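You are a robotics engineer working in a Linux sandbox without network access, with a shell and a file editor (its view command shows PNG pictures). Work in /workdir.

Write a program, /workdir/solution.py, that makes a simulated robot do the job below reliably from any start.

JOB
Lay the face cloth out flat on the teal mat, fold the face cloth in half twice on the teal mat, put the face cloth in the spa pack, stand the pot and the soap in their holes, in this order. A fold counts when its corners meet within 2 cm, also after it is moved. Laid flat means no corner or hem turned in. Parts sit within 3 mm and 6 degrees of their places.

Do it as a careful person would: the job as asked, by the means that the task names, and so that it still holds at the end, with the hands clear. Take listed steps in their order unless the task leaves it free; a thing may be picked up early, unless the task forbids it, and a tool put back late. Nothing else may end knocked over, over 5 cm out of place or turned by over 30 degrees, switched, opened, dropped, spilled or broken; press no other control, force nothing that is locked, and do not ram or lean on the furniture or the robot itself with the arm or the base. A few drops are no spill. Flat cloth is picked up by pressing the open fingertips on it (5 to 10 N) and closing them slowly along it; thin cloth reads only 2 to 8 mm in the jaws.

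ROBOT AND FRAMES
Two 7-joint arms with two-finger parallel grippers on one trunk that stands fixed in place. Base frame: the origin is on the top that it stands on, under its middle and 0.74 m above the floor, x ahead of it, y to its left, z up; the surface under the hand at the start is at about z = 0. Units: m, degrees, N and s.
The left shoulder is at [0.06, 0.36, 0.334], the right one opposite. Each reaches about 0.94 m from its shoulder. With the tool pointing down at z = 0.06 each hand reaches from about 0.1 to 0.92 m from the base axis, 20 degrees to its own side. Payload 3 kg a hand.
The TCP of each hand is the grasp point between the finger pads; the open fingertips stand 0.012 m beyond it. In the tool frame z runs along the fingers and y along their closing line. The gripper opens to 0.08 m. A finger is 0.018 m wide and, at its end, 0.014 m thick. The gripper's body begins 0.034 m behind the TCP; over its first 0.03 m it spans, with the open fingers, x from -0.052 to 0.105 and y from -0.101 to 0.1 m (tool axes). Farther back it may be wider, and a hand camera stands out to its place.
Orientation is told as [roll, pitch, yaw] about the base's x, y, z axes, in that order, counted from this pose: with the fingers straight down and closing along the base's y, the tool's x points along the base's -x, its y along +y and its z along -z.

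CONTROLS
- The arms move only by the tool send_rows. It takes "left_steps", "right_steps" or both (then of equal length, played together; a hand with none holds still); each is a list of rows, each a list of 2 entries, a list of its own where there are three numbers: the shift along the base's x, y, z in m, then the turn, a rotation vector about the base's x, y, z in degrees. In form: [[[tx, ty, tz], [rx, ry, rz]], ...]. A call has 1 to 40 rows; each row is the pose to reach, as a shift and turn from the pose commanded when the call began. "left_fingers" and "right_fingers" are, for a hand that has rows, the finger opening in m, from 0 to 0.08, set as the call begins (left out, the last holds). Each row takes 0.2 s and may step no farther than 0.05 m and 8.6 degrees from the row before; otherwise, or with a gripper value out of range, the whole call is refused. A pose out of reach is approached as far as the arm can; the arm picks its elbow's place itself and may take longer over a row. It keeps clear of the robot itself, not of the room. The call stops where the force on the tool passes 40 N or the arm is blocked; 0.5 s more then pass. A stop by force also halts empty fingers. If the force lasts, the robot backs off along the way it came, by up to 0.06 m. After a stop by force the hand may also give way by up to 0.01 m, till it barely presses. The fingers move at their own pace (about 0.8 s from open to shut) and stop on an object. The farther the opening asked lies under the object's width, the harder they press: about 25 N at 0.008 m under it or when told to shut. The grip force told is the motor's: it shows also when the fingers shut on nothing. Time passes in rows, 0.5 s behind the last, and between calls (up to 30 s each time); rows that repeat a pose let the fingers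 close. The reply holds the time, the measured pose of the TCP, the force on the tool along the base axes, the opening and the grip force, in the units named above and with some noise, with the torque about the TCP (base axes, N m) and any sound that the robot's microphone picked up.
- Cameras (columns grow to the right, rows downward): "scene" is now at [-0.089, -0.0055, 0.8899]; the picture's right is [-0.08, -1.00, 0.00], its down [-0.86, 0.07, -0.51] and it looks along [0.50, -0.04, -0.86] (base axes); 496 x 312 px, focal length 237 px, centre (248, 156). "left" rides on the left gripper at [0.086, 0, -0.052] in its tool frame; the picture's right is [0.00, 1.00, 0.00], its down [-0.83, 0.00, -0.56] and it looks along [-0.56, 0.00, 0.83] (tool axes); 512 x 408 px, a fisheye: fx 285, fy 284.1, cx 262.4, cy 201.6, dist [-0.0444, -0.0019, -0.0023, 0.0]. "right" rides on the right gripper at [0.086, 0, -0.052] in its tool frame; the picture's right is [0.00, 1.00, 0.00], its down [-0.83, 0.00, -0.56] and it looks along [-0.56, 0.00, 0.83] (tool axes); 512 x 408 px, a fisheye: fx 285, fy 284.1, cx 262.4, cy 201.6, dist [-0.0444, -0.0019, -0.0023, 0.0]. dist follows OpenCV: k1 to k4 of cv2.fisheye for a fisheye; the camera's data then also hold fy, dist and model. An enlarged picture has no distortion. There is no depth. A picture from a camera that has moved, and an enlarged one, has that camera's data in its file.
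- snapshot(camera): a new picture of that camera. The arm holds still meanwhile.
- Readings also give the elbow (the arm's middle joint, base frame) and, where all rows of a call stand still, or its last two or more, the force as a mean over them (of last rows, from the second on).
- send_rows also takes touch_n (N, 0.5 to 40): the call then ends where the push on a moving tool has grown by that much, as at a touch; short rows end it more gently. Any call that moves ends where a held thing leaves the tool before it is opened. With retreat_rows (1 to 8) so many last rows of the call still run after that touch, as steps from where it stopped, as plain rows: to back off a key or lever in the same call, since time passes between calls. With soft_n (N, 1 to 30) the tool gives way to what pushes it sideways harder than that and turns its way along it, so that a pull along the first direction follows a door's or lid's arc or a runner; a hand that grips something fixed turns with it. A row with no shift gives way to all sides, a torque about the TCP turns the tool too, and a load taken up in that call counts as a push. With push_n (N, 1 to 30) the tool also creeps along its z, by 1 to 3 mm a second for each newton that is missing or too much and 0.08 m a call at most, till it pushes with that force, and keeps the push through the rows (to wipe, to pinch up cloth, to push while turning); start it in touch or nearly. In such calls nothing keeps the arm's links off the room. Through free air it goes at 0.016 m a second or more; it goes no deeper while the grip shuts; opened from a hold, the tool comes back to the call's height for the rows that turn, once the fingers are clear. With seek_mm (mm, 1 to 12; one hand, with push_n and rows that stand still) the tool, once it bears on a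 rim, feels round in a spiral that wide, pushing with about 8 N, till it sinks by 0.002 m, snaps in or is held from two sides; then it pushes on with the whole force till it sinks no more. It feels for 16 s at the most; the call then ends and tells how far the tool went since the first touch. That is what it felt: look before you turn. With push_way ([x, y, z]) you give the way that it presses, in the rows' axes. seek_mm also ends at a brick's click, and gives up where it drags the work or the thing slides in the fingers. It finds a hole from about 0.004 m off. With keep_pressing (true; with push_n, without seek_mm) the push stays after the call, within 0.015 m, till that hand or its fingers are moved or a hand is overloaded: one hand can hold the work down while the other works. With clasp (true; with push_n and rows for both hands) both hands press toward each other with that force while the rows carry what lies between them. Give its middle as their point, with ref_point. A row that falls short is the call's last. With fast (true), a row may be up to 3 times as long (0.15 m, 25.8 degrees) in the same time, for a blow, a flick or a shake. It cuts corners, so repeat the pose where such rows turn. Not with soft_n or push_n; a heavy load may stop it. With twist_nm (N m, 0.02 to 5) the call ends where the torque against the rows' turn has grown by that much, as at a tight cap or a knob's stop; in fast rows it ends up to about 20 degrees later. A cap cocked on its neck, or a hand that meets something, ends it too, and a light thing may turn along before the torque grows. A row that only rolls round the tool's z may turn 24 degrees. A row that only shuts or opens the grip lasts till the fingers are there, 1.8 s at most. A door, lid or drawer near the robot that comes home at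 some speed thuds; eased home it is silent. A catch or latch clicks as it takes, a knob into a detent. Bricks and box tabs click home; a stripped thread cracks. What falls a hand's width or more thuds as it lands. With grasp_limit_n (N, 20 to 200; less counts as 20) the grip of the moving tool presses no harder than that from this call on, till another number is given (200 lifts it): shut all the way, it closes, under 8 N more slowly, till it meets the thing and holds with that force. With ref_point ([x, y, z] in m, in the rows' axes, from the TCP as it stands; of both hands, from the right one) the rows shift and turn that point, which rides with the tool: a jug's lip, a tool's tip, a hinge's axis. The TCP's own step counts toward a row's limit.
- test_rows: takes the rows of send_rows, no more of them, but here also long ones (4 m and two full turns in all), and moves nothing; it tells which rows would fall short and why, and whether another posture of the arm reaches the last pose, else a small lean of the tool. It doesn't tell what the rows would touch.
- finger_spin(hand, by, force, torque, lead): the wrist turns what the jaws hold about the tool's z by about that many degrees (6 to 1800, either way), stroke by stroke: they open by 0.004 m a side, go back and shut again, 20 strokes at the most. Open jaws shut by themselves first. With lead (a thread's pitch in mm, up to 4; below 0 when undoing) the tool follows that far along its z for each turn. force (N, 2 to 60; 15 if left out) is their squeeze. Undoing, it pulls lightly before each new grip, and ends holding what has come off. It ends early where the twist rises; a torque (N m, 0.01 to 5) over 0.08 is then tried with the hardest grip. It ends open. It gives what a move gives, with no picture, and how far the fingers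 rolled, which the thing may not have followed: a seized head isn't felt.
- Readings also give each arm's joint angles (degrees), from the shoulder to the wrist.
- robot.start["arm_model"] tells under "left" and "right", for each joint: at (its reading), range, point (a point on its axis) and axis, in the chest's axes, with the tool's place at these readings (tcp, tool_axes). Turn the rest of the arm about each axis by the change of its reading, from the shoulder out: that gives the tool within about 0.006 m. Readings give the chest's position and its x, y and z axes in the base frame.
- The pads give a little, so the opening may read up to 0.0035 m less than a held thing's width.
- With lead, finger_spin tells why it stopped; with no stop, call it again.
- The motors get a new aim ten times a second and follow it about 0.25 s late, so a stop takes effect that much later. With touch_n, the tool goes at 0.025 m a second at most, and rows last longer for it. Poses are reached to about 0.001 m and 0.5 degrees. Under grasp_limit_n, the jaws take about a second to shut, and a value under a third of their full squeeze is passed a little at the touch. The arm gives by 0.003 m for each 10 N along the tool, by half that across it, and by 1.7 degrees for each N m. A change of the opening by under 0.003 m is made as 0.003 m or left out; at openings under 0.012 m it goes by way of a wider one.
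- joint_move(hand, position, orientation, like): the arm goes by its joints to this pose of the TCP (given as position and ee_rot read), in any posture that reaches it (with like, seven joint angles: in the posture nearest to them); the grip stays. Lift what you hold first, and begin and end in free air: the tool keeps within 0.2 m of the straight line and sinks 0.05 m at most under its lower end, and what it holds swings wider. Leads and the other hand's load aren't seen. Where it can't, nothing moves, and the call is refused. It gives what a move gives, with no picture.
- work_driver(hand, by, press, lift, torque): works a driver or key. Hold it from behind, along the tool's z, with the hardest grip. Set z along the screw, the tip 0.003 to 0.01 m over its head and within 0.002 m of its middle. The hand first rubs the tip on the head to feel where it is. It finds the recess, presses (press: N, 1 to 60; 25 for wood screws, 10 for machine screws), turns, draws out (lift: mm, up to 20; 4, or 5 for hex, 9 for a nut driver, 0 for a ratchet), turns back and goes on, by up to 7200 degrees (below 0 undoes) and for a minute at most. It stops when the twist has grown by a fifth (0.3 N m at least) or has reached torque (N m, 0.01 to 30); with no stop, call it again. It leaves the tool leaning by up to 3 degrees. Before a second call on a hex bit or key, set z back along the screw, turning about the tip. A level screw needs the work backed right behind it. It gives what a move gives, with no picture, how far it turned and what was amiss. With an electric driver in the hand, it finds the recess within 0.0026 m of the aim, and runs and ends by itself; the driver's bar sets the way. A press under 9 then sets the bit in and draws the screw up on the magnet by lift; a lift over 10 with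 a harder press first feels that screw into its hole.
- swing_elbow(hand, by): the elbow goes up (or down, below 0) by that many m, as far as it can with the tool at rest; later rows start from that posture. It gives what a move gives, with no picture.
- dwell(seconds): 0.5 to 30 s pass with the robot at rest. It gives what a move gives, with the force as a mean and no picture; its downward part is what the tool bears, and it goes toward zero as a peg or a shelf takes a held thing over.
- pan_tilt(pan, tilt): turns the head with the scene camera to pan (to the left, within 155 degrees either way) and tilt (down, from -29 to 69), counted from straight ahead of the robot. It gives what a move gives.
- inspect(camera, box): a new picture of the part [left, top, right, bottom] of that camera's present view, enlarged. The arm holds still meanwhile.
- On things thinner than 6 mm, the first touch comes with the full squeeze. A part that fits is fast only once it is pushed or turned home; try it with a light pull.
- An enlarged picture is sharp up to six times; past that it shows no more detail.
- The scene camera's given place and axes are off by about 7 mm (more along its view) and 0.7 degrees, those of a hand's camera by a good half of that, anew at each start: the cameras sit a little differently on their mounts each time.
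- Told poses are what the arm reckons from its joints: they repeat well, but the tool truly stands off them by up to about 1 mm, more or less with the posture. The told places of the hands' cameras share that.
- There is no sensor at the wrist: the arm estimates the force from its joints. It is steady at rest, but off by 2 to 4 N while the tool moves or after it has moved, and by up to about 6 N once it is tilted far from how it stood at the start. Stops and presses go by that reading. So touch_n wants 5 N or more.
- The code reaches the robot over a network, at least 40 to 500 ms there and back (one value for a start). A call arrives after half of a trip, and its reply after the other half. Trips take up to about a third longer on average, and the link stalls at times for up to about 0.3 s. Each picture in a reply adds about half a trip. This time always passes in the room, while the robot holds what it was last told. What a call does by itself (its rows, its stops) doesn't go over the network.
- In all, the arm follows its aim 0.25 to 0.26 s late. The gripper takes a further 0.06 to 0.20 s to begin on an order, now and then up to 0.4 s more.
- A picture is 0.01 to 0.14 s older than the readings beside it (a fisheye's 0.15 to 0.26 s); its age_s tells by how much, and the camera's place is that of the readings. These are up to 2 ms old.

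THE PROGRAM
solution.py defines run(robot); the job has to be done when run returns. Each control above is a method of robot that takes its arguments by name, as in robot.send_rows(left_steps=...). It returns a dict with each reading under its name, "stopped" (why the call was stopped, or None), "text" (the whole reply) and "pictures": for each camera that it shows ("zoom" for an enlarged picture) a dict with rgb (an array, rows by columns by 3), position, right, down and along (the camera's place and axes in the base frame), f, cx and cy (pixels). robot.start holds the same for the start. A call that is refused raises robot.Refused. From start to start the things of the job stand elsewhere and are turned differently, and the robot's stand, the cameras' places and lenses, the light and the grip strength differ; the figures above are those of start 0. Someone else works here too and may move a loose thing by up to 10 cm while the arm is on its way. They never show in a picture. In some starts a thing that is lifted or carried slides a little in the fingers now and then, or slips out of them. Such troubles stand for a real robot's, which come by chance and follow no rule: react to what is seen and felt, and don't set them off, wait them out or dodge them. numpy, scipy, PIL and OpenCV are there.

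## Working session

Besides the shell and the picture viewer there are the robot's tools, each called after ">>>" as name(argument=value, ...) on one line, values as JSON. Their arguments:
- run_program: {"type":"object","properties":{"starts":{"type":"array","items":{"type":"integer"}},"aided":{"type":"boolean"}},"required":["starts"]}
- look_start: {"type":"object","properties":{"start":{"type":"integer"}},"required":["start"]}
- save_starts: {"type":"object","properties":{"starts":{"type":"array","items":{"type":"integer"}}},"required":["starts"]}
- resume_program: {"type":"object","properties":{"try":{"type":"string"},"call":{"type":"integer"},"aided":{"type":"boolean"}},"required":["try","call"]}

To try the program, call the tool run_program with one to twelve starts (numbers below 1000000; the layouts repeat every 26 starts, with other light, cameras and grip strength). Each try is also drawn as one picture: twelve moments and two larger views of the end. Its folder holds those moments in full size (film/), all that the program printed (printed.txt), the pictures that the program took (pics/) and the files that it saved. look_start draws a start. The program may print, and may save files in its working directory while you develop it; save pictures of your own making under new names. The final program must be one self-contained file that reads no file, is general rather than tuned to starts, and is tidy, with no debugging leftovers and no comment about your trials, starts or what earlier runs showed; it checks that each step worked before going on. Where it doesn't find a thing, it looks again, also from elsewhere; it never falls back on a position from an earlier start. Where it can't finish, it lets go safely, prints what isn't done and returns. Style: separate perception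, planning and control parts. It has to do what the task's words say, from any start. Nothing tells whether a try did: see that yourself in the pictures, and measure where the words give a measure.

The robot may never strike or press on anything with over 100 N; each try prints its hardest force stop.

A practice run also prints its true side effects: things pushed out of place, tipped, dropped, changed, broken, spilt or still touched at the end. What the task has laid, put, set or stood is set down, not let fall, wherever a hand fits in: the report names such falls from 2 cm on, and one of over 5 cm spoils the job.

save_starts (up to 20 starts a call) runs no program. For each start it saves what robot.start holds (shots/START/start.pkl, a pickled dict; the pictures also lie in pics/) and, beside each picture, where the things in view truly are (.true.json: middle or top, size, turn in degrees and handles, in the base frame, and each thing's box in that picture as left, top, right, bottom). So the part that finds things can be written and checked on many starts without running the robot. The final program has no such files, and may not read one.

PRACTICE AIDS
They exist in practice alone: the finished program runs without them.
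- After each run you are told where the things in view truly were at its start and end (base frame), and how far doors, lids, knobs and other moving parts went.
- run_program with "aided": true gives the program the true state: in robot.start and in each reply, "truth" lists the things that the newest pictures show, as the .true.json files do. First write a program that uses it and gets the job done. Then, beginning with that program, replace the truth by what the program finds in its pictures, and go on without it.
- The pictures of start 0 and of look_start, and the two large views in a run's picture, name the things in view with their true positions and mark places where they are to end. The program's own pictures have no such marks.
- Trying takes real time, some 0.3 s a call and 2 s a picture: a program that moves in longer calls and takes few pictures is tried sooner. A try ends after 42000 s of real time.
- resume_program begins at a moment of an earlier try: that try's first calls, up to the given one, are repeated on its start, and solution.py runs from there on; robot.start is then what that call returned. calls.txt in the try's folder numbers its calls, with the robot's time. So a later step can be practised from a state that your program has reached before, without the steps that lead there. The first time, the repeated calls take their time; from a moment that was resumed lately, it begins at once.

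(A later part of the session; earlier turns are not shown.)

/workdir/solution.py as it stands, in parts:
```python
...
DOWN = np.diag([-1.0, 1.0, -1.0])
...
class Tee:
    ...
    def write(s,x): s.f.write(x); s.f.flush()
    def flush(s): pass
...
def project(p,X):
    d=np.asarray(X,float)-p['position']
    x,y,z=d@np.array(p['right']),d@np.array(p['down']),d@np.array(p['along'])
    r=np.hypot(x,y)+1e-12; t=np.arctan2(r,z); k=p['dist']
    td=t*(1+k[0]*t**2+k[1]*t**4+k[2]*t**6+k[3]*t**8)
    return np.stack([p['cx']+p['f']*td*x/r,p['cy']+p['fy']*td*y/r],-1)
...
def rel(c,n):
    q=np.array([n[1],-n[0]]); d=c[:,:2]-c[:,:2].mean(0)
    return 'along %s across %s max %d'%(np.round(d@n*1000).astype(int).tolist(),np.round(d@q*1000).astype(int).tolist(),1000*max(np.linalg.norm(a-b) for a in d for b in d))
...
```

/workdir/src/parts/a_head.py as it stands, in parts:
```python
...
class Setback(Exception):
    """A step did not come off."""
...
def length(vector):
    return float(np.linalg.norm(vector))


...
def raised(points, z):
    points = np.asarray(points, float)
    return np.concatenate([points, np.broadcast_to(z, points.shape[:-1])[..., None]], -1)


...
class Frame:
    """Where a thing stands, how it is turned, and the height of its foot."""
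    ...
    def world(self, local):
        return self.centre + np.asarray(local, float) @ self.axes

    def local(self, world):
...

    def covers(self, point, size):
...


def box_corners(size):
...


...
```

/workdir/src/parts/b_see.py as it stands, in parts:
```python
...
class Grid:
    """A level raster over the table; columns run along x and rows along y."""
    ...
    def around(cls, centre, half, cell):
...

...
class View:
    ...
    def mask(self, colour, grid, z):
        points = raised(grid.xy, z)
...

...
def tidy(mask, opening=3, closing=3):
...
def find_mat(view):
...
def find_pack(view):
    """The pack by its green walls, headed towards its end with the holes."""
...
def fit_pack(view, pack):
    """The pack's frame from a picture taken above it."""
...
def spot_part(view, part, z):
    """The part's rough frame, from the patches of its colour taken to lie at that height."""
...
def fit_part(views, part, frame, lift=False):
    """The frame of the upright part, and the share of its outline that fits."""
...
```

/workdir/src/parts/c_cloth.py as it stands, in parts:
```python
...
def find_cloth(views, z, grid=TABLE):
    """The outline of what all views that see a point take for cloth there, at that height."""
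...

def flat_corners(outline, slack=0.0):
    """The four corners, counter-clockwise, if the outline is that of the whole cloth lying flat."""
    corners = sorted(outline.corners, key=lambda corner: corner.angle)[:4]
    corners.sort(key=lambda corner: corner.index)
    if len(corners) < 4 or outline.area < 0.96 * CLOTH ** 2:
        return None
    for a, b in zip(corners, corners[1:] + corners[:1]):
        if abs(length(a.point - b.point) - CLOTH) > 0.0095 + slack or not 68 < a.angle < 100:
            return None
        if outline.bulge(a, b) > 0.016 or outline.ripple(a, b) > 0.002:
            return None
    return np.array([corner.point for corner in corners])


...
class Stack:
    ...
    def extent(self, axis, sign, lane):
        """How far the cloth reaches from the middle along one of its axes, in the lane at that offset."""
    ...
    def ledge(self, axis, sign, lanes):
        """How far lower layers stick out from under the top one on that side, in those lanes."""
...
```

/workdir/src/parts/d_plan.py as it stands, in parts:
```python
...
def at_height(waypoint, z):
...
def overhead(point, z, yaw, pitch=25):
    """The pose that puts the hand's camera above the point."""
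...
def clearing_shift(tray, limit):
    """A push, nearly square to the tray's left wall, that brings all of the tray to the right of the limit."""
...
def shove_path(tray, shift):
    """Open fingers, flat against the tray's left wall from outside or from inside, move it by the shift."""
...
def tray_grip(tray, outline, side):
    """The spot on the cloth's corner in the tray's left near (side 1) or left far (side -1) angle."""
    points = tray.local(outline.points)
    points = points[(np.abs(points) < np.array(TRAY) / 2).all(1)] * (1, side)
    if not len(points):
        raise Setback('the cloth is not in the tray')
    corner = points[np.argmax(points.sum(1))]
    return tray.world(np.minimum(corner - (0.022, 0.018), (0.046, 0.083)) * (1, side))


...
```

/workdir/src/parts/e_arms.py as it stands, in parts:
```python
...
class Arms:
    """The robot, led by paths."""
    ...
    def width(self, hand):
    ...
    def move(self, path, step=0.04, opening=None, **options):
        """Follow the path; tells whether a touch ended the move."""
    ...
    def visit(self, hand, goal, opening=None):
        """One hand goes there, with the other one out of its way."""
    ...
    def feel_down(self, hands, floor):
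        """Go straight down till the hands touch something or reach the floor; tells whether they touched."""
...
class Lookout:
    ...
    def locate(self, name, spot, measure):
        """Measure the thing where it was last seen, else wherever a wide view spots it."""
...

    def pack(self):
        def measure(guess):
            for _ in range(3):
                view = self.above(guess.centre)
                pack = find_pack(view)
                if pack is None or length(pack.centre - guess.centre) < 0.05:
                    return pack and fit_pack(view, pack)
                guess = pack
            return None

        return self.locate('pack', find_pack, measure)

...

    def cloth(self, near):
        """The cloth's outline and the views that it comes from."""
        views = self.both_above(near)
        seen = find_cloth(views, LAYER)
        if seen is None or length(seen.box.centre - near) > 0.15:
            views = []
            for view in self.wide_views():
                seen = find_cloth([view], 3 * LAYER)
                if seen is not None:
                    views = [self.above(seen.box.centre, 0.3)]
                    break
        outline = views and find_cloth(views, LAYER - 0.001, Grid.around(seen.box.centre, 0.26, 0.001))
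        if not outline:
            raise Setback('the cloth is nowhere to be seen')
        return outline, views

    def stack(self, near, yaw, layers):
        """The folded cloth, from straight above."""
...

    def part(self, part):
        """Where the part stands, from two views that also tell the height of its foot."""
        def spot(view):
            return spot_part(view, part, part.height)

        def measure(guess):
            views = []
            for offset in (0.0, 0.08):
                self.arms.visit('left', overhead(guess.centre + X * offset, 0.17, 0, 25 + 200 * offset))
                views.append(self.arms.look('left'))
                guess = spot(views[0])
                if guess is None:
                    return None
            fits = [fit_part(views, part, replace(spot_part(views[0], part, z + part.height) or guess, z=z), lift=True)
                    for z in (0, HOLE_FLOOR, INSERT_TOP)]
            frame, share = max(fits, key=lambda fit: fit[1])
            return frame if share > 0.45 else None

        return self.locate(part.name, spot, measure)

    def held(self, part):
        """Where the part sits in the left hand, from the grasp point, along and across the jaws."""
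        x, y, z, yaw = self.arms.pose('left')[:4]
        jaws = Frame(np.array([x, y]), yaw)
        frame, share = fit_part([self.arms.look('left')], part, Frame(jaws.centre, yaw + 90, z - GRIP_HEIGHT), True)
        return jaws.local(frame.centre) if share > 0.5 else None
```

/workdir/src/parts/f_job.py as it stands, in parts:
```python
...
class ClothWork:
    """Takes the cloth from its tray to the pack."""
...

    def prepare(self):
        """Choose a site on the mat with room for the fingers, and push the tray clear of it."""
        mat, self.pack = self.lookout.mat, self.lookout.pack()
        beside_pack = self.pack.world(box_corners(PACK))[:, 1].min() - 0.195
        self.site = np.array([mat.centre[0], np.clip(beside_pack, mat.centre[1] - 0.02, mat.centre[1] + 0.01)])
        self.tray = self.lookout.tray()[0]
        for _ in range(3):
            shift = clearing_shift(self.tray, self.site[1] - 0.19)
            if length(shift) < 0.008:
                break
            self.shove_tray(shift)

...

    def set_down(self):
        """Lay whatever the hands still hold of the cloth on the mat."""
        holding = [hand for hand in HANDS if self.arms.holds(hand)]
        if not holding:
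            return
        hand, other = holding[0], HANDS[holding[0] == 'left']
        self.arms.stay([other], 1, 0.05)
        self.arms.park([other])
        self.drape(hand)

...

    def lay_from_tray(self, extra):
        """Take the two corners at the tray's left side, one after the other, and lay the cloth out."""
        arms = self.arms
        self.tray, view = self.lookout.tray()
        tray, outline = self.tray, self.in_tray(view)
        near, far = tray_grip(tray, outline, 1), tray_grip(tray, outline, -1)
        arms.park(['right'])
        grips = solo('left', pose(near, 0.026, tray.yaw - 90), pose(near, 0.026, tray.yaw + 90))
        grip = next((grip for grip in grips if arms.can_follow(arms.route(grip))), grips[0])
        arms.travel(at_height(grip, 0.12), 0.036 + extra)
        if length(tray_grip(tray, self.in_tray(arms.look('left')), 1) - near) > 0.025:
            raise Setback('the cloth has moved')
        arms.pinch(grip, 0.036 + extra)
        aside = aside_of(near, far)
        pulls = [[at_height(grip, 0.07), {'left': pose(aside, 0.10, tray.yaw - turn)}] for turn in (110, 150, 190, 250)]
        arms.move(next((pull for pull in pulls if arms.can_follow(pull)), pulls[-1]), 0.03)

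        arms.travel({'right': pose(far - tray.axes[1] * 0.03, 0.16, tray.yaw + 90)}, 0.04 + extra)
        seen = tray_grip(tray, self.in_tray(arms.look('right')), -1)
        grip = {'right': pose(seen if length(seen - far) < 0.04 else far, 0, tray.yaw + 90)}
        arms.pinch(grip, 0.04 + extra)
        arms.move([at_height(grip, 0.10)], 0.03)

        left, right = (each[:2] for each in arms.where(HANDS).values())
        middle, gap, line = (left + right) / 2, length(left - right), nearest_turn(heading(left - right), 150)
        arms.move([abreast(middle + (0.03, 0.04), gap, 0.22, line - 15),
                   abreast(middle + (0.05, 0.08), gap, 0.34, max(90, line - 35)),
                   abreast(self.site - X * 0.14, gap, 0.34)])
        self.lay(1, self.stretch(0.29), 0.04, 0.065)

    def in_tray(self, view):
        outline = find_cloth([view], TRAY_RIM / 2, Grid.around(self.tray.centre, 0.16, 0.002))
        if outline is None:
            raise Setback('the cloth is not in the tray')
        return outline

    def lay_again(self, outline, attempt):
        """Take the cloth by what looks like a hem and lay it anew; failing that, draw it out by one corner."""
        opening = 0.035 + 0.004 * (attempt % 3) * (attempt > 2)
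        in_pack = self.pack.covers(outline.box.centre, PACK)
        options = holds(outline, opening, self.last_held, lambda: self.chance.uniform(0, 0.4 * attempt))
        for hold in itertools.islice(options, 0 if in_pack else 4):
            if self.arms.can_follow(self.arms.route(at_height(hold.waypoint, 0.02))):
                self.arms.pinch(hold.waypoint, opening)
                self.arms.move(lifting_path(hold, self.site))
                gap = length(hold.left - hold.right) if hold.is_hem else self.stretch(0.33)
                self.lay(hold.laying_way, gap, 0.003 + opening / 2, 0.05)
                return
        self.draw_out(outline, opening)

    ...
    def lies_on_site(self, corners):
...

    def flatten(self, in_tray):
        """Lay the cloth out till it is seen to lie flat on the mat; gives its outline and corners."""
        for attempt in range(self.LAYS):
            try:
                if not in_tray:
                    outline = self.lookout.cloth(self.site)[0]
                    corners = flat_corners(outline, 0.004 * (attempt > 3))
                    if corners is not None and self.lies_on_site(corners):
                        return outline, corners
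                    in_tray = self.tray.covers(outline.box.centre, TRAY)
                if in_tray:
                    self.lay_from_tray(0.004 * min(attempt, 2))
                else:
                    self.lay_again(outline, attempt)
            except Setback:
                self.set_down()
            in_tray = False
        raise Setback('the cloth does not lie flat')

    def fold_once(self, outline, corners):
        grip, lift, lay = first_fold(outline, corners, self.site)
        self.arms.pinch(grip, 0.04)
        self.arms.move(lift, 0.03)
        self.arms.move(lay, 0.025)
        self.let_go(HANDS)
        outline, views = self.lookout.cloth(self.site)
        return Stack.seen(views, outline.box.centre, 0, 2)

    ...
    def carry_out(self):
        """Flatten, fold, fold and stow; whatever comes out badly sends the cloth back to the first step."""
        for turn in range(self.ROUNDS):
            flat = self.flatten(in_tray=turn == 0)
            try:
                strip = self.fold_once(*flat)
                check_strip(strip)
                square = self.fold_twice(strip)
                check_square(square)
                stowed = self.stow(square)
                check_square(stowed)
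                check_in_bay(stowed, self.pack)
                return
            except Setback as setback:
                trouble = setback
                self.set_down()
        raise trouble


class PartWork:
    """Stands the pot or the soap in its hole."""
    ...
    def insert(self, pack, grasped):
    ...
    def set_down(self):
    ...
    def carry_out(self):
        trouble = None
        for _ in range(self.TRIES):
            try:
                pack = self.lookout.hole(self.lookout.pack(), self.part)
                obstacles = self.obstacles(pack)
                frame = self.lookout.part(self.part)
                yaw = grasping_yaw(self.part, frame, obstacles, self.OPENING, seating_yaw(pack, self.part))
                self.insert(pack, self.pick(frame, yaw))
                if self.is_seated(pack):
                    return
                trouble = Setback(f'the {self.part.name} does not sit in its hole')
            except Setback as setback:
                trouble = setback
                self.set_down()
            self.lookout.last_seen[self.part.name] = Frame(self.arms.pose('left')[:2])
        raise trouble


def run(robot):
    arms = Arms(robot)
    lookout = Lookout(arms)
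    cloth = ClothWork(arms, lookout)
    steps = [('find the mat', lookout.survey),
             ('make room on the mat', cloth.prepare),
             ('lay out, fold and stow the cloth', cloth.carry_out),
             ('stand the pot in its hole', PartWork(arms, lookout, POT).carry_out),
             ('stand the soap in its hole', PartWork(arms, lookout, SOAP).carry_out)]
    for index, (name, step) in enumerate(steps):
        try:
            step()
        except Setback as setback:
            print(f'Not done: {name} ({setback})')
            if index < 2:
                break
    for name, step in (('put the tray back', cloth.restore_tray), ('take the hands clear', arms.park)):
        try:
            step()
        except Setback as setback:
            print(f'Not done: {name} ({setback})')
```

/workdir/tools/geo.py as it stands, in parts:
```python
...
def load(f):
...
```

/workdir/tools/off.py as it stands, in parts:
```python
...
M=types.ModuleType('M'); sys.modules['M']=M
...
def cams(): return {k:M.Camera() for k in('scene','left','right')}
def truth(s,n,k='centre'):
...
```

```bash
cd /workdir; python3 - <<'E'
p='src/parts/e_arms.py'; s=open(p).read()
a=s.index('    def pack(self):'); b=s.index('    def cloth(self, near):')
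s=s[:a]+'''    @staticmethod
    def home_in(guess, look, spot):
        """Look at the guess till what is spotted lies there; gives its frame, or None, and the last view."""
        for _ in range(3):
            view = look(guess.centre)
            found = spot(view, guess.centre)
            if found is None or length(found.centre - guess.centre) < 0.04:
                return found, view
            guess = found
        return None, view

    def pack(self):
        def measure(guess):
            pack, view = self.home_in(guess, self.above, lambda view, _: find_pack(view))
            return pack and fit_pack(view, pack)

        return self.locate('pack', find_pack, measure)

    def tray(self):
        """The tray's frame, and the cloth's outline if it lies in there. From afar, the cloth marks the tray."""
        cloth = None

        def spot(view):
            outline = find_cloth([view], TRAY_RIM / 2)
            return outline and outline.box

        def measure(guess):
            nonlocal cloth
            tray, view = self.home_in(guess, self.above, find_tray)
            cloth = tray and cloth_in_tray(view, tray)
            return tray

        return self.locate('tray', spot, measure), cloth

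'''+s[b:]
a=s.index('    def part(self, part):'); b=s.index('    def held(self, part):')
s=s[:a]+'''    def part(self, part):
        """Where the part stands, from two views that also tell the height of its foot."""
        def spot(view, _=None):
            return spot_part(view, part, part.height)

        def look(point, aside=-0.06):
            self.arms.visit('left', overhead(point + Y * aside, 0.15, 0))
            return self.arms.look('left')

        def measure(guess):
            guess, view = self.home_in(guess, look, spot)
            if guess is None:
                return None
            views = [view, look(guess.centre, 0.06)]
            starts = [spot_part(view, part, z + part.height) for z in (0, HOLE_FLOOR, INSERT_TOP)]
            fits = [fit_part(views, part, start or guess, lift=True) for start in starts]
            frame, share = max(fits, key=lambda fit: fit[1])
            return frame if share > 0.45 else None

        return self.locate(part.name, spot, measure)

'''+s[b:]
s=s.replace('''        """The cloth's outline and the views that it comes from."""''','''        """The cloth's outline, and the views that it comes from."""''')
open(p,'w').write(s)

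p='src/parts/c_cloth.py'; s=open(p).read()
s=s.replace('''def flat_corners(''','''def cloth_in_tray(view, tray):
    outline = find_cloth([view], TRAY_RIM / 2, Grid.around(tray.centre, 0.24, 0.002))
    return outline if outline and tray.covers(outline.box.centre, TRAY) else None


def flat_corners(''')
open(p,'w').write(s)

p='src/parts/d_plan.py'; s=open(p).read()
s=s.replace('''    points = tray.local(outline.points)
    points = points[(np.abs(points) < np.array(TRAY) / 2).all(1)] * (1, side)
    if not len(points):
        raise Setback('the cloth is not in the tray')
    corner = points[np.argmax(points.sum(1))]
''','''    points = np.minimum(tray.local(outline.points) * (1, side), np.array(TRAY) / 2)
    corner = points[np.argmax(points.sum(1))]
''')
open(p,'w').write(s)

p='src/parts/f_job.py'; s=open(p).read()
a=s.index('    def prepare(self):'); b=s.index('    def set_down(self):')
s=s[:a]+'''    def choose_site(self):
        """A place near the mat's middle that leaves the fingers room beside the pack."""
        (x, y), self.pack = self.lookout.mat.centre, self.lookout.pack()
        beside_pack = self.pack.world(box_corners(PACK))[:, 1].min() - 0.195
        self.site = np.array([x, np.clip(beside_pack, y - 0.02, y + 0.01)])

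    def shove_tray(self, wanted, tolerance):
        """Move the tray till the shift that is still wanted is small; gives the cloth's outline if it is in there."""
        self.tray, cloth = self.lookout.tray()
        for _ in range(3):
            before, shift = self.tray, wanted()
            if length(shift) < tolerance:
                break
            path = shove_path(before, shift)
            self.arms.visit('left', at_height(path[0], 0.065)['left'], 0.08)
            if not self.arms.feel_down(['left'], path[0]['left'][2]):
                self.arms.move(path, 0.02)
                self.lookout.last_seen['tray'] = replace(before, centre=before.centre + shift)
            self.tray, cloth = self.lookout.tray()
            self.tray_moved += self.tray.centre - before.centre
        return cloth

    def clear_tray(self):
        return self.shove_tray(lambda: clearing_shift(self.tray, self.site[1] - 0.19), 0.008)

    def restore_tray(self):
        if length(self.tray_moved) > 0.025:
            self.shove_tray(lambda: -self.tray_moved, 0.025)
        if length(self.tray_moved) > 0.045:
            raise Setback('the tray is not back in its place')

'''+s[b:]
s=s.replace('''    def lay_from_tray(self, extra):''','''    def lay_from_tray(self, outline, extra):''')
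s=s.replace('''        arms = self.arms
        self.tray, view = self.lookout.tray()
        tray, outline = self.tray, self.in_tray(view)
''','''        arms, tray = self.arms, self.tray
''')
s=s.replace('''        if length(tray_grip(tray, self.in_tray(arms.look('left')), 1) - near) > 0.025:
''','''        outline = cloth_in_tray(arms.look('left'), tray)
        if outline is None or length(tray_grip(tray, outline, 1) - near) > 0.025:
''')
s=s.replace('''        seen = tray_grip(tray, self.in_tray(arms.look('right')), -1)
        grip = {'right': pose(seen if length(seen - far) < 0.04 else far, 0, tray.yaw + 90)}
''','''        outline = cloth_in_tray(arms.look('right'), tray)
        if outline and length(tray_grip(tray, outline, -1) - far) < 0.04:
            far = tray_grip(tray, outline, -1)
        grip = {'right': pose(far, 0, tray.yaw + 90)}
''')
a=s.index('    def in_tray(self, view):'); b=s.index('    def lay_again(')
s=s[:a]+s[b:]
a=s.index('    def flatten(self, in_tray):'); b=s.index('    def fold_once(')
s=s[:a]+'''    def flatten(self, mind_tray):
        """Lay the cloth out till it is seen to lie flat on the mat; gives its outline and corners."""
        for attempt in range(self.LAYS):
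            try:
                in_tray = self.clear_tray() if mind_tray else None
                if in_tray:
                    self.lay_from_tray(in_tray, 0.004 * min(attempt, 2))
                outline = self.lookout.cloth(self.site)[0]
                corners = flat_corners(outline, 0.004 * (attempt > 2))
                if corners is not None and self.lies_on_site(corners):
                    return outline, corners
                mind_tray = self.tray.covers(outline.box.centre, TRAY)
                if not mind_tray:
                    self.lay_again(outline, attempt)
            except Setback:
                self.set_down()
                mind_tray = True
        raise Setback('the cloth does not lie flat')

'''+s[b:]
s=s.replace("self.flatten(in_tray=turn == 0)","self.flatten(mind_tray=turn == 0)")
s=s.replace("('make room on the mat', cloth.prepare)","('find the pack', cloth.choose_site)")
s=s.replace('''                frame = self.lookout.part(self.part)
''','''                frame = self.lookout.part(self.part)
                if not pack.covers(frame.centre, PACK):
                    frame = replace(frame, z=0.0)
''')
open(p,'w').write(s)
E
cat > src/parts/z_dev.py <<'E'


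# ---- development wrapper (not part of the program) ----
import os, pickle, time, traceback
DEV = dict(n=0, rec=[], tag='', truth={}, log=open('log.txt', 'w'), arms=None, start=int(os.getcwd().split('start')[-1]))
def say(*a):
    t = DEV['arms'].state['t'] if DEV['arms'] else 0
    DEV['log'].write(f"{DEV['n']:4d} {t:6.1f} " + ' '.join(str(x) for x in a) + '\n'); DEV['log'].flush()
def mm(v): return np.round(np.asarray(v, float) * 1000).astype(int).tolist()
def true(name, key='centre'): return next((t for t in DEV['truth'] if t['name'] == name and key in t), None)
def cloth_truth():
    t = true('face cloth')
    if not t: return ''
    c = np.array(t['own_corners']); xy = c[:, :2]
    far = max(length(a - b) for a in xy for b in xy)
    if t['lies_open'] > 0.65: d = 'sides %s mid %s' % (mm([length(xy[i] - xy[i - 1]) for i in range(4)]), mm(xy.mean(0)))
    elif far > 0.1: d = 'c0-c3 %s c1-c2 %s' % (mm(c[0] - c[3]), mm(c[1] - c[2]))
    else: d = 'x %s y %s z %s SPREAD %d' % (mm(xy[:, 0] - xy[:, 0].mean()), mm(xy[:, 1] - xy[:, 1].mean()), mm(c[:, 2]), round(far * 1000))
    return 'TRUE open %.2f top %d %s' % (t['lies_open'], t['top_z'] * 1000, d)
_call = Arms.call
def call(self, control, **kw):
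    DEV['arms'] = self; DEV['n'] += 1
    r = _call(self, control, **kw)
    if r.get('pictures'):
        DEV['truth'] = r.get('truth') or []
        cam = kw.get('camera')
        DEV['rec'].append(dict(n=DEV['n'], t=self.state['t'], control=control, camera=cam, tag=DEV['tag'], truth=DEV['truth'], width=self.width('left'),
                               pose=self.pose(cam) if cam in HANDS else None))
    for l in r['text'].split('\n'):
        if not l.startswith(('t:', 'left_', 'right_', 'left j', 'right j', 'chest', 'head', 'truth', 'stops so far', 'every row')) and 'changed by as much' not in l and control not in ('snapshot', 'inspect'):
            say('   TXT', control, l[:170])
    return r
Arms.call = call
_init = Setback.__init__
def _sinit(self, *a): _init(self, *a); say('SETBACK', *a)
Setback.__init__ = _sinit
def dump():
    pickle.dump(dict(rec=DEV['rec'], notes=DEV.get('notes', []), cams={k: (c.cast, c.mount) for k, c in DEV['arms'].cameras.items()}), open('rec.pkl', 'wb'))
def wrap(cls, name, after=None, tag=False):
    f = getattr(cls, name)
    def g(self, *a, **k):
        if tag: DEV['tag'] = name; say('>>', name)
        r = f(self, *a, **k)
        if after:
            try: after(self, r, *a, **k)
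            except Setback: raise
            except Exception: say('DEVERR', traceback.format_exc())
        return r
    setattr(cls, name, g)
def fr(f): return '%s %.1f z%.1f' % (np.round(f.centre * 1000, 1).tolist(), f.yaw, f.z * 1000)
def tr(name):
    t = true(name); return 'TRUE %s %s tilt %s foot %s' % (mm(t['centre'][:2]), t['yaw'], t['tilt'], t['foot_top_z'][0]) if t else ''
FULL = {'pot': 'night cream pot', 'soap': 'boxed soap'}
def zoom(view, cam, point, half):
    px = view.project(raised(point + box_corners((2 * half, 2 * half)), 0.012)); lo, hi = px.min(0), px.max(0)
    box = [int(max(lo[0], 0)), int(max(lo[1], 0)), int(min(hi[0], 511)), int(min(hi[1], 407))]
    if box[2] - box[0] > 20 and box[3] - box[1] > 20: DEV['arms'].call('inspect', camera=cam, box=box)
def stack_text(s):
    return 'size %s area %.3f ledge x+ %s y- %s y+ %s' % (mm(s.outline.size), s.outline.area / 0.09, mm(s.ledge(0, 1, np.linspace(-.06, -.02, 9))), mm(s.ledge(1, -1, np.linspace(0.02, .06, 9))), mm(s.ledge(1, 1, np.linspace(0.02, .06, 9))))
def after_cloth(self, r, *a):
    o = r[0]
    say('cloth area %.3f' % (o.area / 0.09), 'corners', [(mm(c.point), round(c.angle)) for c in o.corners], 'flat' if flat_corners(o) is not None else '', cloth_truth()); dump()
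def after_stack(self, s, near, yaw, layers):
    say('stack', layers, stack_text(s), cloth_truth()); zoom(s.views[0], 'left', s.frame.centre, 0.10); dump()
def after_fold1(self, s, *a):
    say('RES fold1', stack_text(s), 'w', mm([s.extent(0, 1, l) + s.extent(0, -1, l) for l in (0.12, -0.12)]), cloth_truth())
    for v, cam, side in zip(s.views, HANDS, (1, -1)): zoom(v, cam, s.frame.world((0, side * 0.10)), 0.09)
def after_pinch(self, r, grip, *a, **k):
    say('pinch', *['%s %s w%.1f g%.0f' % (h[0], mm(self.pose(h)[:3]), self.width(h) * 1000, self.state[h + '_grip_force']) for h in grip])
wrap(Lookout, 'survey', lambda s, r: say('mat', fr(s.mat), true('teal mat', 'top')), True)
wrap(Lookout, 'pack', lambda s, r: say('pack', fr(r), tr('spa pack')))
wrap(Lookout, 'hole', lambda s, r, p, part: say('hole', fr(r), 'same' if r is p else '', tr('spa pack')))
wrap(Lookout, 'tray', lambda s, r: say('tray', fr(r[0]), bool(r[1]), tr('face cloth tray')))
wrap(Lookout, 'part', lambda s, r, p: say(p.name, fr(r), tr(FULL[p.name])))
wrap(Lookout, 'held', lambda s, r, p: say('held', None if r is None else np.round(r * 1000, 1), 'tcp', np.round(s.arms.pose('left')[:4] * [1000, 1000, 1000, 1], 1).tolist(), tr(FULL[p.name])))
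wrap(Lookout, 'cloth', after_cloth); wrap(Lookout, 'stack', after_stack); wrap(Arms, 'pinch', after_pinch)
wrap(Arms, 'feel_down', lambda s, r, hands, floor: DEV['tag'] in ('insert', 'is_seated', 'pick') and say('felt', r, round(s.pose('left')[2] * 1000, 1)))
for _n in ('lay_from_tray', 'lay_again', 'draw_out', 'drape', 'restore_tray'): wrap(ClothWork, _n, None, True)
wrap(ClothWork, 'stretch', lambda s, r, w: say('stretched', mm(r)))
wrap(ClothWork, 'flatten', lambda s, r, *a, **k: say('RES flat', cloth_truth()))
wrap(ClothWork, 'fold_once', after_fold1, True)
wrap(ClothWork, 'fold_twice', lambda s, r, *a: say('RES fold2', stack_text(r), cloth_truth()), True)
wrap(ClothWork, 'stow', lambda s, r, *a: say('RES stow', stack_text(r), 'off', mm(r.frame.centre - s.pack.world(BAY)), cloth_truth()), True)
wrap(PartWork, 'pick', None, True); wrap(PartWork, 'insert', None, True)
def after_seated(s, r, pack):
    t, p = true(FULL[s.part.name]), true('spa pack')
    say('RES seated', s.part.name, r, tr(FULL[s.part.name]), t and p and np.round((Frame(np.array(p['centre'][:2]), p['yaw']).local(t['centre'][:2]) - s.part.hole) * 1000, 1)); dump()
wrap(PartWork, 'is_seated', after_seated, True)
_run = run
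def run(robot):
    t0 = time.time()
    try: _run(robot)
    except Exception: say('ERROR', traceback.format_exc()); raise
    finally:
        say('END real %d s' % (time.time() - t0))
        if DEV['arms']: dump()
E
cat > tools/build.sh <<'E'
#!/bin/bash
# build.sh [extra files]: solution.py = parts a..y + extras
cd /workdir; cat src/parts/[a-y]_*.py "$@" > solution.py; python3 -m py_compile solution.py && wc -l solution.py
E
chmod +x tools/build.sh
cat > tools/dry.py <<'E'
"""Dry run of solution.py against a fake robot with a crude renderer (catches python errors and refused rows)."""
import sys,os,pickle,json,runpy,numpy as np,cv2
from scipy.spatial.transform import Rotation as Rot
st=sys.argv[1]; FAIL=float(os.environ.get('FAIL',0)); rng=np.random.default_rng(int(os.environ.get('SEED',0)))
U=lambda a:np.array([np.cos(np.radians(a)),np.sin(np.radians(a))])
CAM=np.array([[0,1,0],[-0.829,0,-0.559],[-0.559,0,0.829]]); DOWN=np.diag([-1.,1,-1]); H=('left','right')
def loc(P,c,yaw): d=P-c; return d@U(yaw),d@U(yaw+90)
def box(P,c,yaw,sx,sy): a,b=loc(P,c,yaw); return (abs(a)<sx/2)&(abs(b)<sy/2)
class Fake:
    class Refused(Exception): pass
    def __init__(s):
        s.start=pickle.load(open('/workdir/shots/%d/start.pkl'%(int(st)%26),'rb'))
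        T=json.load(open('/workdir/shots/%d/pics/000_scene.true.json'%(int(st)%26)))['things']
        g=lambda n,k='centre':next(([np.array(t[k][:2]),t.get('yaw',0),0.0] for t in T if t['name']==n and k in t),None)
        s.mat=g('teal mat','top'); s.tray=g('face cloth tray') or [g('face cloth')[0],90,0]; s.pack=g('spa pack'); s.pot=g('night cream pot'); s.soap=g('boxed soap')
        s.cloth=['tray']; s.held={}; s.s=dict(s.start,stopped=None,text='',pictures={}); s.n=0; s.rays={}; s.lays=0
    def shape(s):
        k=s.cloth[0]
        if k=='tray': return s.tray[0],s.tray[1],0.17,0.195,0.02
        return (s.cloth[1],s.cloth[2])+{'curl':(.23,.3,.005),'flat':(.298,.3,.005),'strip':(.148,.305,.008),'square':(.155,.16,.02)}[k]
    def render(s,p):
        h,w=p['rgb'].shape[:2]; key=(w,p['f'])
        if key not in s.rays:
            u,v=np.meshgrid(np.arange(w)+.5-p['cx'],np.arange(h)+.5-p['cy']); x,y=u/p['f'],v/p.get('fy',p['f'])
            if p.get('model')=='fisheye':
                td=np.hypot(x,y)+1e-9; t=td.copy()
                for _ in range(8): t=td/(1+sum(k*t**(2*i+2) for i,k in enumerate(p['dist'])))
                s.rays[key]=np.stack([np.sin(t)*x/td,np.sin(t)*y/td,np.cos(t)],-1)
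            else: s.rays[key]=np.stack([x,y,np.ones_like(x)],-1)
        D=s.rays[key]@np.array([p['right'],p['down'],p['along']]); o=np.array(p['position']); S=(D[...,:2]/np.maximum(-D[...,2:],1e-3)).astype(np.float32)
        im=np.full((h,w,3),150.); P=lambda z:o[:2]+S*(o[2]-z)
        im[box(P(0),s.mat[0],0,.39,.39)]=(40,95,100); L=[]
        pc,py=s.pack[:2]; hp=pc+U(py)*.1033-U(py+90)*.0516; hs=pc+U(py)*.1033+U(py+90)*.036
        holes=lambda Q:(np.linalg.norm(Q-hp,axis=-1)<.0195)|box(Q,hs,py,.037,.089)
        L+=[(.004,lambda Q:box(Q,pc,py,.286,.212),(215,210,200)),(.002,lambda Q:box(Q,*s.tray[:2],.19,.21),(150,148,145))]
        for z in(.008,.012,.017,.022): L.append((z,lambda Q:box(Q,pc+U(py)*.103,py,.074,.2)&~holes(Q),(30,75,80)))
        for z in(0,.007,.014,.021,.028,.035): L.append((z,lambda Q:box(Q,pc,py,.286,.212)&~box(Q,pc,py,.276,.202),(70,105,55)))
        L.append((.039,lambda Q:box(Q,*s.tray[:2],.19,.21)&~box(Q,*s.tray[:2],.182,.202),(225,222,220)))
        if 'cloth' not in s.held.values() or s.cloth[0]=='tray': c=s.shape(); L.append((c[4],lambda Q:box(Q,*c[:4]),(200,130,140)))
        for dz in(0,.008,.016,.023,.027,.032): L.append((s.pot[2]+dz,lambda Q:np.linalg.norm(Q-s.pot[0],axis=-1)<.0175,(50,50,110) if dz>.02 else (220,220,220)))
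        for dz in(0,.004,.009,.013,.018,.022,.027): L.append((s.soap[2]+dz,lambda Q:box(Q,*s.soap[:2],.033,.085),(200,165,60)))
        for z,f,col in sorted(L,key=lambda l:l[0]): im[f(P(z))]=col
        return cv2.GaussianBlur(im,(0,0),0.6).astype(np.uint8)
    def snapshot(s,camera):
        s.n+=1; p=dict(s.start['pictures'][camera])
        if camera in H:
            T=Rot.from_euler('xyz',s.s[camera+'_ee_rot'],degrees=True).as_matrix()@DOWN; A=CAM@T.T
            p.update(position=np.array(s.s[camera+'_position'])+T@[.086,0,-.052],right=A[0],down=A[1],along=A[2])
        p['rgb']=s.render(p)
        if os.environ.get('SAVE'): cv2.imwrite('%03d.png'%s.n,p['rgb'][...,::-1])
        return dict(s.s,pictures={camera:p},stopped=None)
    def inspect(s,camera,box):
        assert all(isinstance(b,int) for b in box) and box[0]<box[2] and box[1]<box[3]
        r=s.snapshot(camera); return dict(r,pictures={'zoom':r['pictures'][camera]})
    def test_rows(s,**k): json.dumps(k); s.n+=1; return dict(stopped=None,text='left hand would fall short' if rng.random()<FAIL else 'every row is in reach',pictures={})
    def send_rows(s,**k):
        s.n+=1; s.s=dict(s.s,stopped=None); L=set(); json.dumps(k); rel=[]
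        for h in H:
            if h+'_steps' not in k: assert h+'_fingers' not in k; continue
            R=k[h+'_steps']; assert 1<=len(R)<=40; L.add(len(R)); p,q=np.zeros(3),Rot.identity(); p0=np.array(s.s[h+'_position'])
            f=k.get(h+'_fingers')
            if f is not None:
                assert 0<=f<=0.08; s.s[h+'_width']=f; s.s[h+'_grip_force']=20 if f==0 else 0
                if f>0 and h in s.held: rel.append((h,s.held.pop(h),p0))
                if f==0 and h in s.held: s.s[h+'_width']=s.w[h]
                elif f==0 and p0[2]<0.045 and rng.random()>FAIL:
                    n=next((n for n in('pot','soap') if np.linalg.norm(getattr(s,n)[0]-p0[:2])<.01),'cloth'); s.held[h]=n
                    s.s[h+'_width']={'pot':.0336,'soap':.0326}.get(n) or {'strip':.009,'square':.016}.get(s.cloth[0],.004); s.w=dict(getattr(s,'w',{}),**{h:s.s[h+'_width']}); s.at=p0
            for a,b in R:
                b=Rot.from_rotvec(b,degrees=True); assert np.linalg.norm(a-p)<=0.05 and np.degrees((b*q.inv()).magnitude())<=8.6,(a,p); p,q=np.array(a),b
            p1=p+p0
            if 'touch_n' in k and h not in s.held:
                for n,ht in(('pot',.032),('soap',.027)):
                    t=getattr(s,n)
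                    if s.s[h+'_width']<.01 and np.linalg.norm(t[0]-p1[:2])<.01 and p1[2]<t[2]+ht+.012: p1[2]=t[2]+ht+.012; s.s['stopped']='touch'
            if abs(p0[2]-.028)<.002 and abs(p1[2]-.028)<.002 and len(R)>2 and h not in s.held and f is None and np.linalg.norm(p)>.005: s.tray[0]=s.tray[0]+np.array(R[-2][0][:2])-R[0][0][:2]
            assert p1[2]>0.008,p1
            s.s[h+'_position']=list(p1); e=(q*Rot.from_euler('xyz',s.s[h+'_ee_rot'],degrees=True)).as_euler('xyz',degrees=True); s.s[h+'_ee_rot']=list(e)
            if s.held.get(h) in('pot','soap'):
                setattr(s,s.held[h],[p1[:2],e[2]+90,max(p1[2]-.0275,0)])
                if rng.random()<FAIL/2: getattr(s,s.held.pop(h))[2]=0; s.s[h+'_width']=0; s.s['stopped']='the held thing left the tool'
            elif h in s.held and rng.random()<FAIL/8: s.held.pop(h); s.s[h+'_width']=0; s.s['stopped']='the held thing left the tool'; s.cloth=['curl',s.mat[0],20]
        for h,n,p0 in rel[:1]:
            if n!='cloth': getattr(s,n)[2]=.008 if box(p0[:2],*s.pack[:2],.28,.21) else 0; continue
            c=s.cloth; site=np.array([.5,s.mat[0][1]+.005])
            if np.linalg.norm(p0-s.at)<.01: continue
            if len(rel)==2: s.cloth=['curl',site,0] if c[0]=='tray' else ['strip',site+[.015,0],0] if c[0]=='flat' and p0[2]<.03 else ['flat',site,2]
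            elif c[0]=='strip' and p0[2]<.048: s.cloth=['square',c[1]-[0,.075],0]
            elif c[0]=='square' and p0[1]>s.mat[0][1]+.19: s.cloth=['square',s.pack[0]-U(s.pack[1])*.038,s.pack[1]-90]
            else: s.cloth=['curl',site,35]
        assert len(L)==1; s.s['t']+=0.2*L.pop()+0.7
        return s.s
    def __getattr__(s,n):
        assert n in('pan_tilt','dwell','swing_elbow','joint_move'),n
        return lambda **k: s.s
os.makedirs('/tmp/dry_start'+st,exist_ok=True); os.chdir('/tmp/dry_start'+st)
f=Fake(); runpy.run_path('/workdir/solution.py')['run'](f); print('dry ok',f.n,round(f.s['t']),file=sys.stderr)
E
tools/build.sh src/parts/z_dev.py; time python3 tools/dry.py 2; cut -c1-200 /tmp/dry_start2/log.txt
```

```text
1525 solution.py
   0    0.0 >> survey
   2    2.1    TXT send_rows 
   5    5.6    TXT send_rows 
   8    8.3    TXT send_rows 
  10    8.3 mat [500.2, -60.1] 0.0 z0.0 None
  12   12.8    TXT send_rows 
  13   18.5    TXT send_rows 
  14   18.5 pack [551.0, 451.1] 279.0 z0.0 
  16   20.4    TXT send_rows 
  17   23.5    TXT send_rows 
  18   23.5 tray [416.9, -276.4] 63.0 z0.0 True 
  19   26.6    TXT send_rows 
  20   30.3    TXT send_rows 
  21   31.8    TXT send_rows 
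  22   33.9    TXT send_rows 
  23   38.2    TXT send_rows 
  24   41.3    TXT send_rows 
  25   41.3 tray [401.7, -372.4] 64.5 z0.0 True 
  25   41.3 >> lay_from_tray
  26   44.4    TXT send_rows 
  28   48.5    TXT send_rows 
  30   49.6    TXT send_rows 
  31   51.3    TXT send_rows 
  32   52.6    TXT send_rows 
  33   52.6 ERROR Traceback (most recent call last):
  File "/workdir/solution.py", line 1521, in run
    try: _run(robot)
         ~~~~^^^^^^^
  File "/workdir/solution.py", line 1420, in run
    step()
    ~~~~^^
  File "/workdir/solution.py", line 1298, in carry_out
    flat = self.flatten(mind_tray=turn == 0)
  File "/workdir/solution.py", line 1472, in g
    r = f(self, *a, **k)
  File "/workdir/solution.py", line 1254, in flatten
    self.lay_from_tray(in_tray, 0.004 * min(attempt, 2))
    ~~~~~~~~~~~~~~~~~~^^^^^^^^^^^^^^^^^^^^^^^^^^^^^^^^^^
  File "/workdir/solution.py", line 1472, in g
    r = f(self, *a, **k)
  File "/workdir/solution.py", line 1200, in lay_from_tray
    arms.pinch(grip, 0.036 + extra)
    ~~~~~~~~~~^^^^^^^^^^^^^^^^^^^^^
  File "/workdir/solution.py", line 1472, in g
    r = f(self, *a, **k)
  File "/workdir/solution.py", line 951, in pinch
    self.stay(hands, 1, 0, push_n=push)
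    ~~~~~~~~~^^^^^^^^^^^^^^^^^^^^^^^^^^
  File "/workdir/solution.py", line 912, in stay
    return self.send([self.where(hands)] * rows, opening, **options)
           ~~~~~~~~~^^^^^^^^^^^^^^^^^^^^^^^^^^^^^^^^^^^^^^^^^^^^^^^^
  File "/workdir/solution.py", line 895, in send
    reason = self.call('send_rows', **rows, **fingers, **options)['stopped']
             ~~~~~~~~~^^^^^^^^^^^^^^^^^^^^^^^^^^^^^^^^^^^^^^^^^^^
  File "/workdir/solution.py", line 1452, in call
    r = _call(self, control, **kw)
  File "/workdir/solution.py", line 859, in call
    reply = getattr(self.robot, control)(**arguments)
  File "/workdir/tools/dry.py", line 68, in send_rows
    s.s[h+'_width']={'pot':.0336,'soap':.0326}.get(n) or {'strip':.009,'square':.016}.get(s.cloth[0],.004); s.w=dict(getattr(s,'w',{}),**{h:s.s[h+'_width']}); s.at=p0
                                                                                                                     ~~~~~~~^^^^^^^^^^
  File "/workdir/tools/dry.py", line 94, in __getattr__
    assert n in('pan_tilt','dwell','swing_elbow','joint_move'),n
           ^^^^^^^^^^^^^^^^^^^^^^^^^^^^^^^^^^^^^^^^^^^^^^^^^^^
AssertionError: w

  33   52.6 END real 5 sTraceback (most recent call last):
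  File "/workdir/tools/dry.py", line 97, in <module>
    f=Fake(); runpy.run_path('/workdir/solution.py')['run'](f); print('dry ok',f.n,round(f.s['t']),file=sys.stderr)
              ~~~~~~~~~~~~~~~~~~~~~~~~~~~~~~~~~~~~~~~~~~~~~^^^
  File "/workdir/solution.py", line 1521, in run
    try: _run(robot)
         ~~~~^^^^^^^
  File "/workdir/solution.py", line 1420, in run
    step()
    ~~~~^^
  File "/workdir/solution.py", line 1298, in carry_out
    flat = self.flatten(mind_tray=turn == 0)
  File "/workdir/solution.py", line 1472, in g
    r = f(self, *a, **k)
  File "/workdir/solution.py", line 1254, in flatten
    self.lay_from_tray(in_tray, 0.004 * min(attempt, 2))
    ~~~~~~~~~~~~~~~~~~^^^^^^^^^^^^^^^^^^^^^^^^^^^^^^^^^^
  File "/workdir/solution.py", line 1472, in g
    r = f(self, *a, **k)
  File "/workdir/solution.py", line 1200, in lay_from_tray
    arms.pinch(grip, 0.036 + extra)
    ~~~~~~~~~~^^^^^^^^^^^^^^^^^^^^^
  File "/workdir/solution.py", line 1472, in g
    r = f(self, *a, **k)
  File "/workdir/solution.py", line 951, in pinch
    self.stay(hands, 1, 0, push_n=push)
    ~~~~~~~~~^^^^^^^^^^^^^^^^^^^^^^^^^^
  File "/workdir/solution.py", line 912, in stay
    return self.send([self.where(hands)] * rows, opening, **options)
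           ~~~~~~~~~^^^^^^^^^^^^^^^^^^^^^^^^^^^^^^^^^^^^^^^^^^^^^^^^
  File "/workdir/solution.py", line 895, in send
    reason = self.call('send_rows', **rows, **fingers, **options)['stopped']
             ~~~~~~~~~^^^^^^^^^^^^^^^^^^^^^^^^^^^^^^^^^^^^^^^^^^^
  File "/workdir/solution.py", line 1452, in call
    r = _call(self, control, **kw)
  File "/workdir/solution.py", line 859, in call
    reply = getattr(self.robot, control)(**arguments)
  File "/workdir/tools/dry.py", line 68, in send_rows
    s.s[h+'_width']={'pot':.0336,'soap':.0326}.get(n) or {'strip':.009,'square':.016}.get(s.cloth[0],.004); s.w=dict(getattr(s,'w',{}),**{h:s.s[h+'_width']}); s.at=p0
                                                                                                                     ~~~~~~~^^^^^^^^^^
  File "/workdir/tools/dry.py", line 94, in __getattr__
    assert n in('pan_tilt','dwell','swing_elbow','joint_move'),n
           ^^^^^^^^^^^^^^^^^^^^^^^^^^^^^^^^^^^^^^^^^^^^^^^^^^^
AssertionError: w

real	0m6.365s
user	0m5.733s
sys	0m0.758s
```

```bash
cd /workdir; sed -i "s/s.rays={}; s.lays=0/s.rays={}; s.w={}/" tools/dry.py; sed -i "s/        if not l.startswith(('t:', 'left_'/        if l and not l.startswith(('t:', 'left_'/" src/parts/z_dev.py; tools/build.sh src/parts/z_dev.py; time python3 tools/dry.py 2 2>&1 | tail -8; cut -c1-200 /tmp/dry_start2/log.txt | head -90
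```

```text
1525 solution.py
dry ok 170 246
   0    0.0 >> survey
  10    8.3 mat [500.2, -60.1] 0.0 z0.0 None
  14   18.5 pack [551.0, 451.1] 279.0 z0.0 
  18   23.5 tray [416.9, -276.4] 63.0 z0.0 True 
  25   41.3 tray [401.7, -372.4] 64.5 z0.0 True 
  25   41.3 >> lay_from_tray
  33   53.5 pinch l [352, -298, 15] w4.0 g20
  41   64.9 pinch r [483, -360, 15] w4.0 g20
  44   72.0 stretched 286
  50   79.4 cloth area 0.756 corners [([614, -205], 88), ([614, 94], 91), ([386, 94], 90), ([386, -205], 88)]  
  50   79.4 >> lay_again
  55   85.2 pinch l [407, 78, 15] w4.0 g20 r [407, -189, 15] w4.0 g20
  62   96.1 cloth area 0.983 corners [([654, -199], 90), ([643, 99], 92), ([347, 89], 89), ([358, -209], 92)] flat 
  62   96.1 RES flat 
  62   96.1 >> fold_once
  66  101.9 pinch l [500, 76, 15] w4.0 g20 r [511, -186, 15] w4.0 g20
  72  110.7 cloth area 0.495 corners [([589, -207], 89), ([589, 96], 90), ([441, 95], 92), ([442, -207], 89)]  
  72  110.7 RES fold1 size [304, 147] area 0.493 ledge x+ 0 y- 0 y+ 0 w [146, 146] 
  74  110.7 >> fold_twice
  79  120.4 pinch l [528, 67, 15] w9.0 g20
  83  127.1 stack 4 size [160, 154] area 0.272 ledge x+ 0 y- 0 y+ 0 
  84  127.1 RES fold2 size [160, 154] area 0.272 ledge x+ 0 y- 0 y+ 0 
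  84  127.1 >> stow
  86  130.4 pack [551.0, 451.1] 279.1 z0.0 
  88  133.7 stack 4 size [160, 155] area 0.272 ledge x+ 0 y- 0 y+ 0 
  93  139.3 pinch l [527, -164, 15] w16.0 g20
  98  152.1 pack [551.0, 451.1] 279.1 z0.0 
 100  153.2 stack 5 size [158, 154] area 0.266 ledge x+ 0 y- 0 y+ 0 
 101  153.2 RES stow size [158, 154] area 0.266 ledge x+ 0 y- 0 y+ 0 off [0, 0] 
 103  154.3 pack [551.0, 451.1] 279.1 z0.0 
 105  157.2 hole [551.0, 451.1] 279.1 z0.0  
 110  161.4 soap [346.9, 320.1] -52.0 z1.2 
 115  164.4 pot [418.0, 243.0] 0.0 z1.3 
 115  164.4 >> pick
 120  170.3 felt False 27.5
 122  171.6 held [0.2 0. ] tcp [418.0, 243.1, 27.5, -80.9] 
 122  171.6 >> insert
 124  174.1 held [0.2 0. ] tcp [516.3, 341.0, 73.5, -80.9] 
 126  176.5 felt False 33.5
 128  178.9 >> is_seated
 132  183.4 felt True 52.0
 133  184.5 RES seated pot True  None
 135  188.2 pack [551.0, 451.1] 279.1 z0.0 
 137  189.9 hole [550.5, 450.8] 279.1 z0.0  
 141  193.3 soap [347.0, 320.1] -52.0 z1.2 
 141  193.3 >> pick
 146  200.6 felt False 27.5
 148  201.9 held [-0.6  0. ] tcp [347.2, 320.0, 27.5, -142.1] 
 148  201.9 >> insert
 150  208.8 held [-0.5  0. ] tcp [602.5, 354.5, 73.5, 9.1] 
 152  211.2 felt False 33.5
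 154  213.6 >> is_seated
 158  218.1 felt True 47.0
 159  219.2 RES seated soap True  None
 159  219.2 >> restore_tray
 162  224.2 tray [401.7, -372.4] 64.5 z0.0 False 
 169  242.4 tray [416.9, -276.4] 63.0 z0.0 False 
 170  245.5 END real 21 s
real	0m21.677s
user	0m20.141s
sys	0m1.916s
```

```bash
cd /workdir; (for s in 1 2 3; do FAIL=0.25 SEED=$s python3 tools/dry.py $s 2>&1 | tail -4; grep -c SETBACK /tmp/dry_start$s/log.txt; grep -h -A12 -E "ERROR|DEVERR" /tmp/dry_start$s/log.txt | tail -14; done) & 
cat > /tmp/t.py <<'E'
import sys; sys.path.insert(0,'/workdir/tools')
from off import *
fs=[f'/workdir/shots/{s}/pics/000_scene.png' for s in range(13)]+sorted(glob.glob('/workdir/runs/018_start*/pics/000_scene.png'))
for f in fs:
    s=int(f.split('/')[3].split('start')[-1]); C=cams(); v=view(f,C)
    m=M.find_mat(v); p=M.find_pack(v); o=M.find_cloth([v],0.02)
    e=lambda a,t:None if a is None else np.round((a.centre-t[:2])*1000).astype(int).tolist()
    blobs=M.TABLE.blobs(M.tidy(v.mask('pink',M.TABLE,0.02),5),0.001)
    print(s,e(m,np.array(truth(s,'teal mat','top')['top'])),e(p,np.array(truth(s,'spa pack')['centre'])),e(o and o.box,np.array(truth(s,'face cloth')['centre'])),[(np.round(b[0].mean(0),2).tolist(),round(b[1],3)) for b in blobs])
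E
python3 /tmp/t.py; wait
```

```text
0 [20, 5] None [28, -3] [([0.33, -0.38], 0.033)]
1 [-7, 3] [-13, -3] [4, 2] [([0.29, -0.28], 0.034)]
2 [-6, 16] [-13, 5] [8, 13] [([0.42, -0.26], 0.033)]
3 [-12, 2] [-25, -1] [-1, -1] [([0.41, -0.25], 0.035)]
4 [-6, 2] [-16, -5] [-1, -2] [([0.32, -0.27], 0.035)]
5 [-10, 1] [-21, -5] [6, -1] [([0.38, -0.3], 0.034)]
6 [4, 21] [-9, 15] [12, 14] [([0.29, -0.3], 0.035)]
7 [11, -1] [-4, -13] [23, -5] [([0.49, -0.24], 0.035)]
8 [10, -5] [-9, -9] [18, -5] [([0.43, -0.33], 0.034)]
9 [6, 5] None [13, 1] [([0.35, -0.25], 0.036)]
10 [12, -8] [2, -11] [17, -16] [([0.35, -0.3], 0.036)]
11 [-22, 9] [-32, -3] [-12, 11] [([0.43, -0.25], 0.033)]
12 [-21, 0] [-35, -15] [-7, -3] [([0.35, -0.25], 0.034)]
106 [-17, -13] [-21, -31] [-6, -13] [([0.4, -0.29], 0.033)]
11 [-22, 9] [-32, -3] [-12, 11] [([0.43, -0.25], 0.033)]
12 [-21, 0] [-35, -15] [-7, -3] [([0.35, -0.25], 0.034)]
2 [-6, 16] [-13, 5] [8, 13] [([0.42, -0.26], 0.033)]
28 [-4, 0] [-19, -5] [9, -7] [([0.42, -0.28], 0.036)]
31 [-7, 5] [-17, -1] [4, 4] [([0.38, -0.3], 0.034)]
38 [-14, 3] [-29, -3] [-1, -2] [([0.35, -0.25], 0.035)]
5 [-10, 1] [-21, -5] [6, -1] [([0.38, -0.3], 0.034)]
57 [-9, 8] [-21, 3] [3, 8] [([0.38, -0.29], 0.034)]
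63 [-2, 5] [-8, 1] [12, 6] [([0.46, -0.25], 0.034)]
80 [-12, -6] [-15, -15] [-1, -8] [([0.41, -0.29], 0.036)]
83 [9, -2] [-7, -3] [19, -9] [([0.4, -0.31], 0.036)]
dry ok 325 433
Not done: lay out, fold and stow the cloth (the cloth does not lie flat)
13
dry ok 296 407
Not done: stand the pot in its hole (the fingers missed the pot)
8
dry ok 312 444
Not done: lay out, fold and stow the cloth (the held thing left the tool)
11
```

```bash
cd /workdir; cat > src/x21.py <<'E'
ClothWork.ROUNDS, ClothWork.LAYS, PartWork.TRIES = 2, 5, 3
E
tools/build.sh src/parts/z_dev.py src/x21.py; python3 tools/dry.py 0 2>&1 | tail -3; cut -c1-160 /tmp/dry_start0/log.txt | head -12
```

```text
1526 solution.py
dry ok 170 242
   0    0.0 >> survey
  10    7.7 mat [500.1, -110.0] -0.0 z0.0 None
  14   17.9 pack [579.1, 244.1] 85.0 z0.0 
  18   22.9 tray [299.4, -377.8] 67.5 z0.0 True 
  25   41.3 tray [296.1, -420.5] 67.5 z0.0 True 
  25   41.3 >> lay_from_tray
  33   53.9 pinch l [242, -348, 15] w4.0 g20
  41   65.7 pinch r [378, -405, 15] w4.0 g20
  44   72.4 stretched 286
  50   79.8 cloth area 0.755 corners [([614, -254], 90), ([614, 44], 90), ([386, 44], 90), ([386, -254], 90)]  
  50   79.8 >> lay_again
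  55   85.6 pinch l [406, 28, 15] w4.0 g20 r [406, -238, 15] w4.0 g20
```

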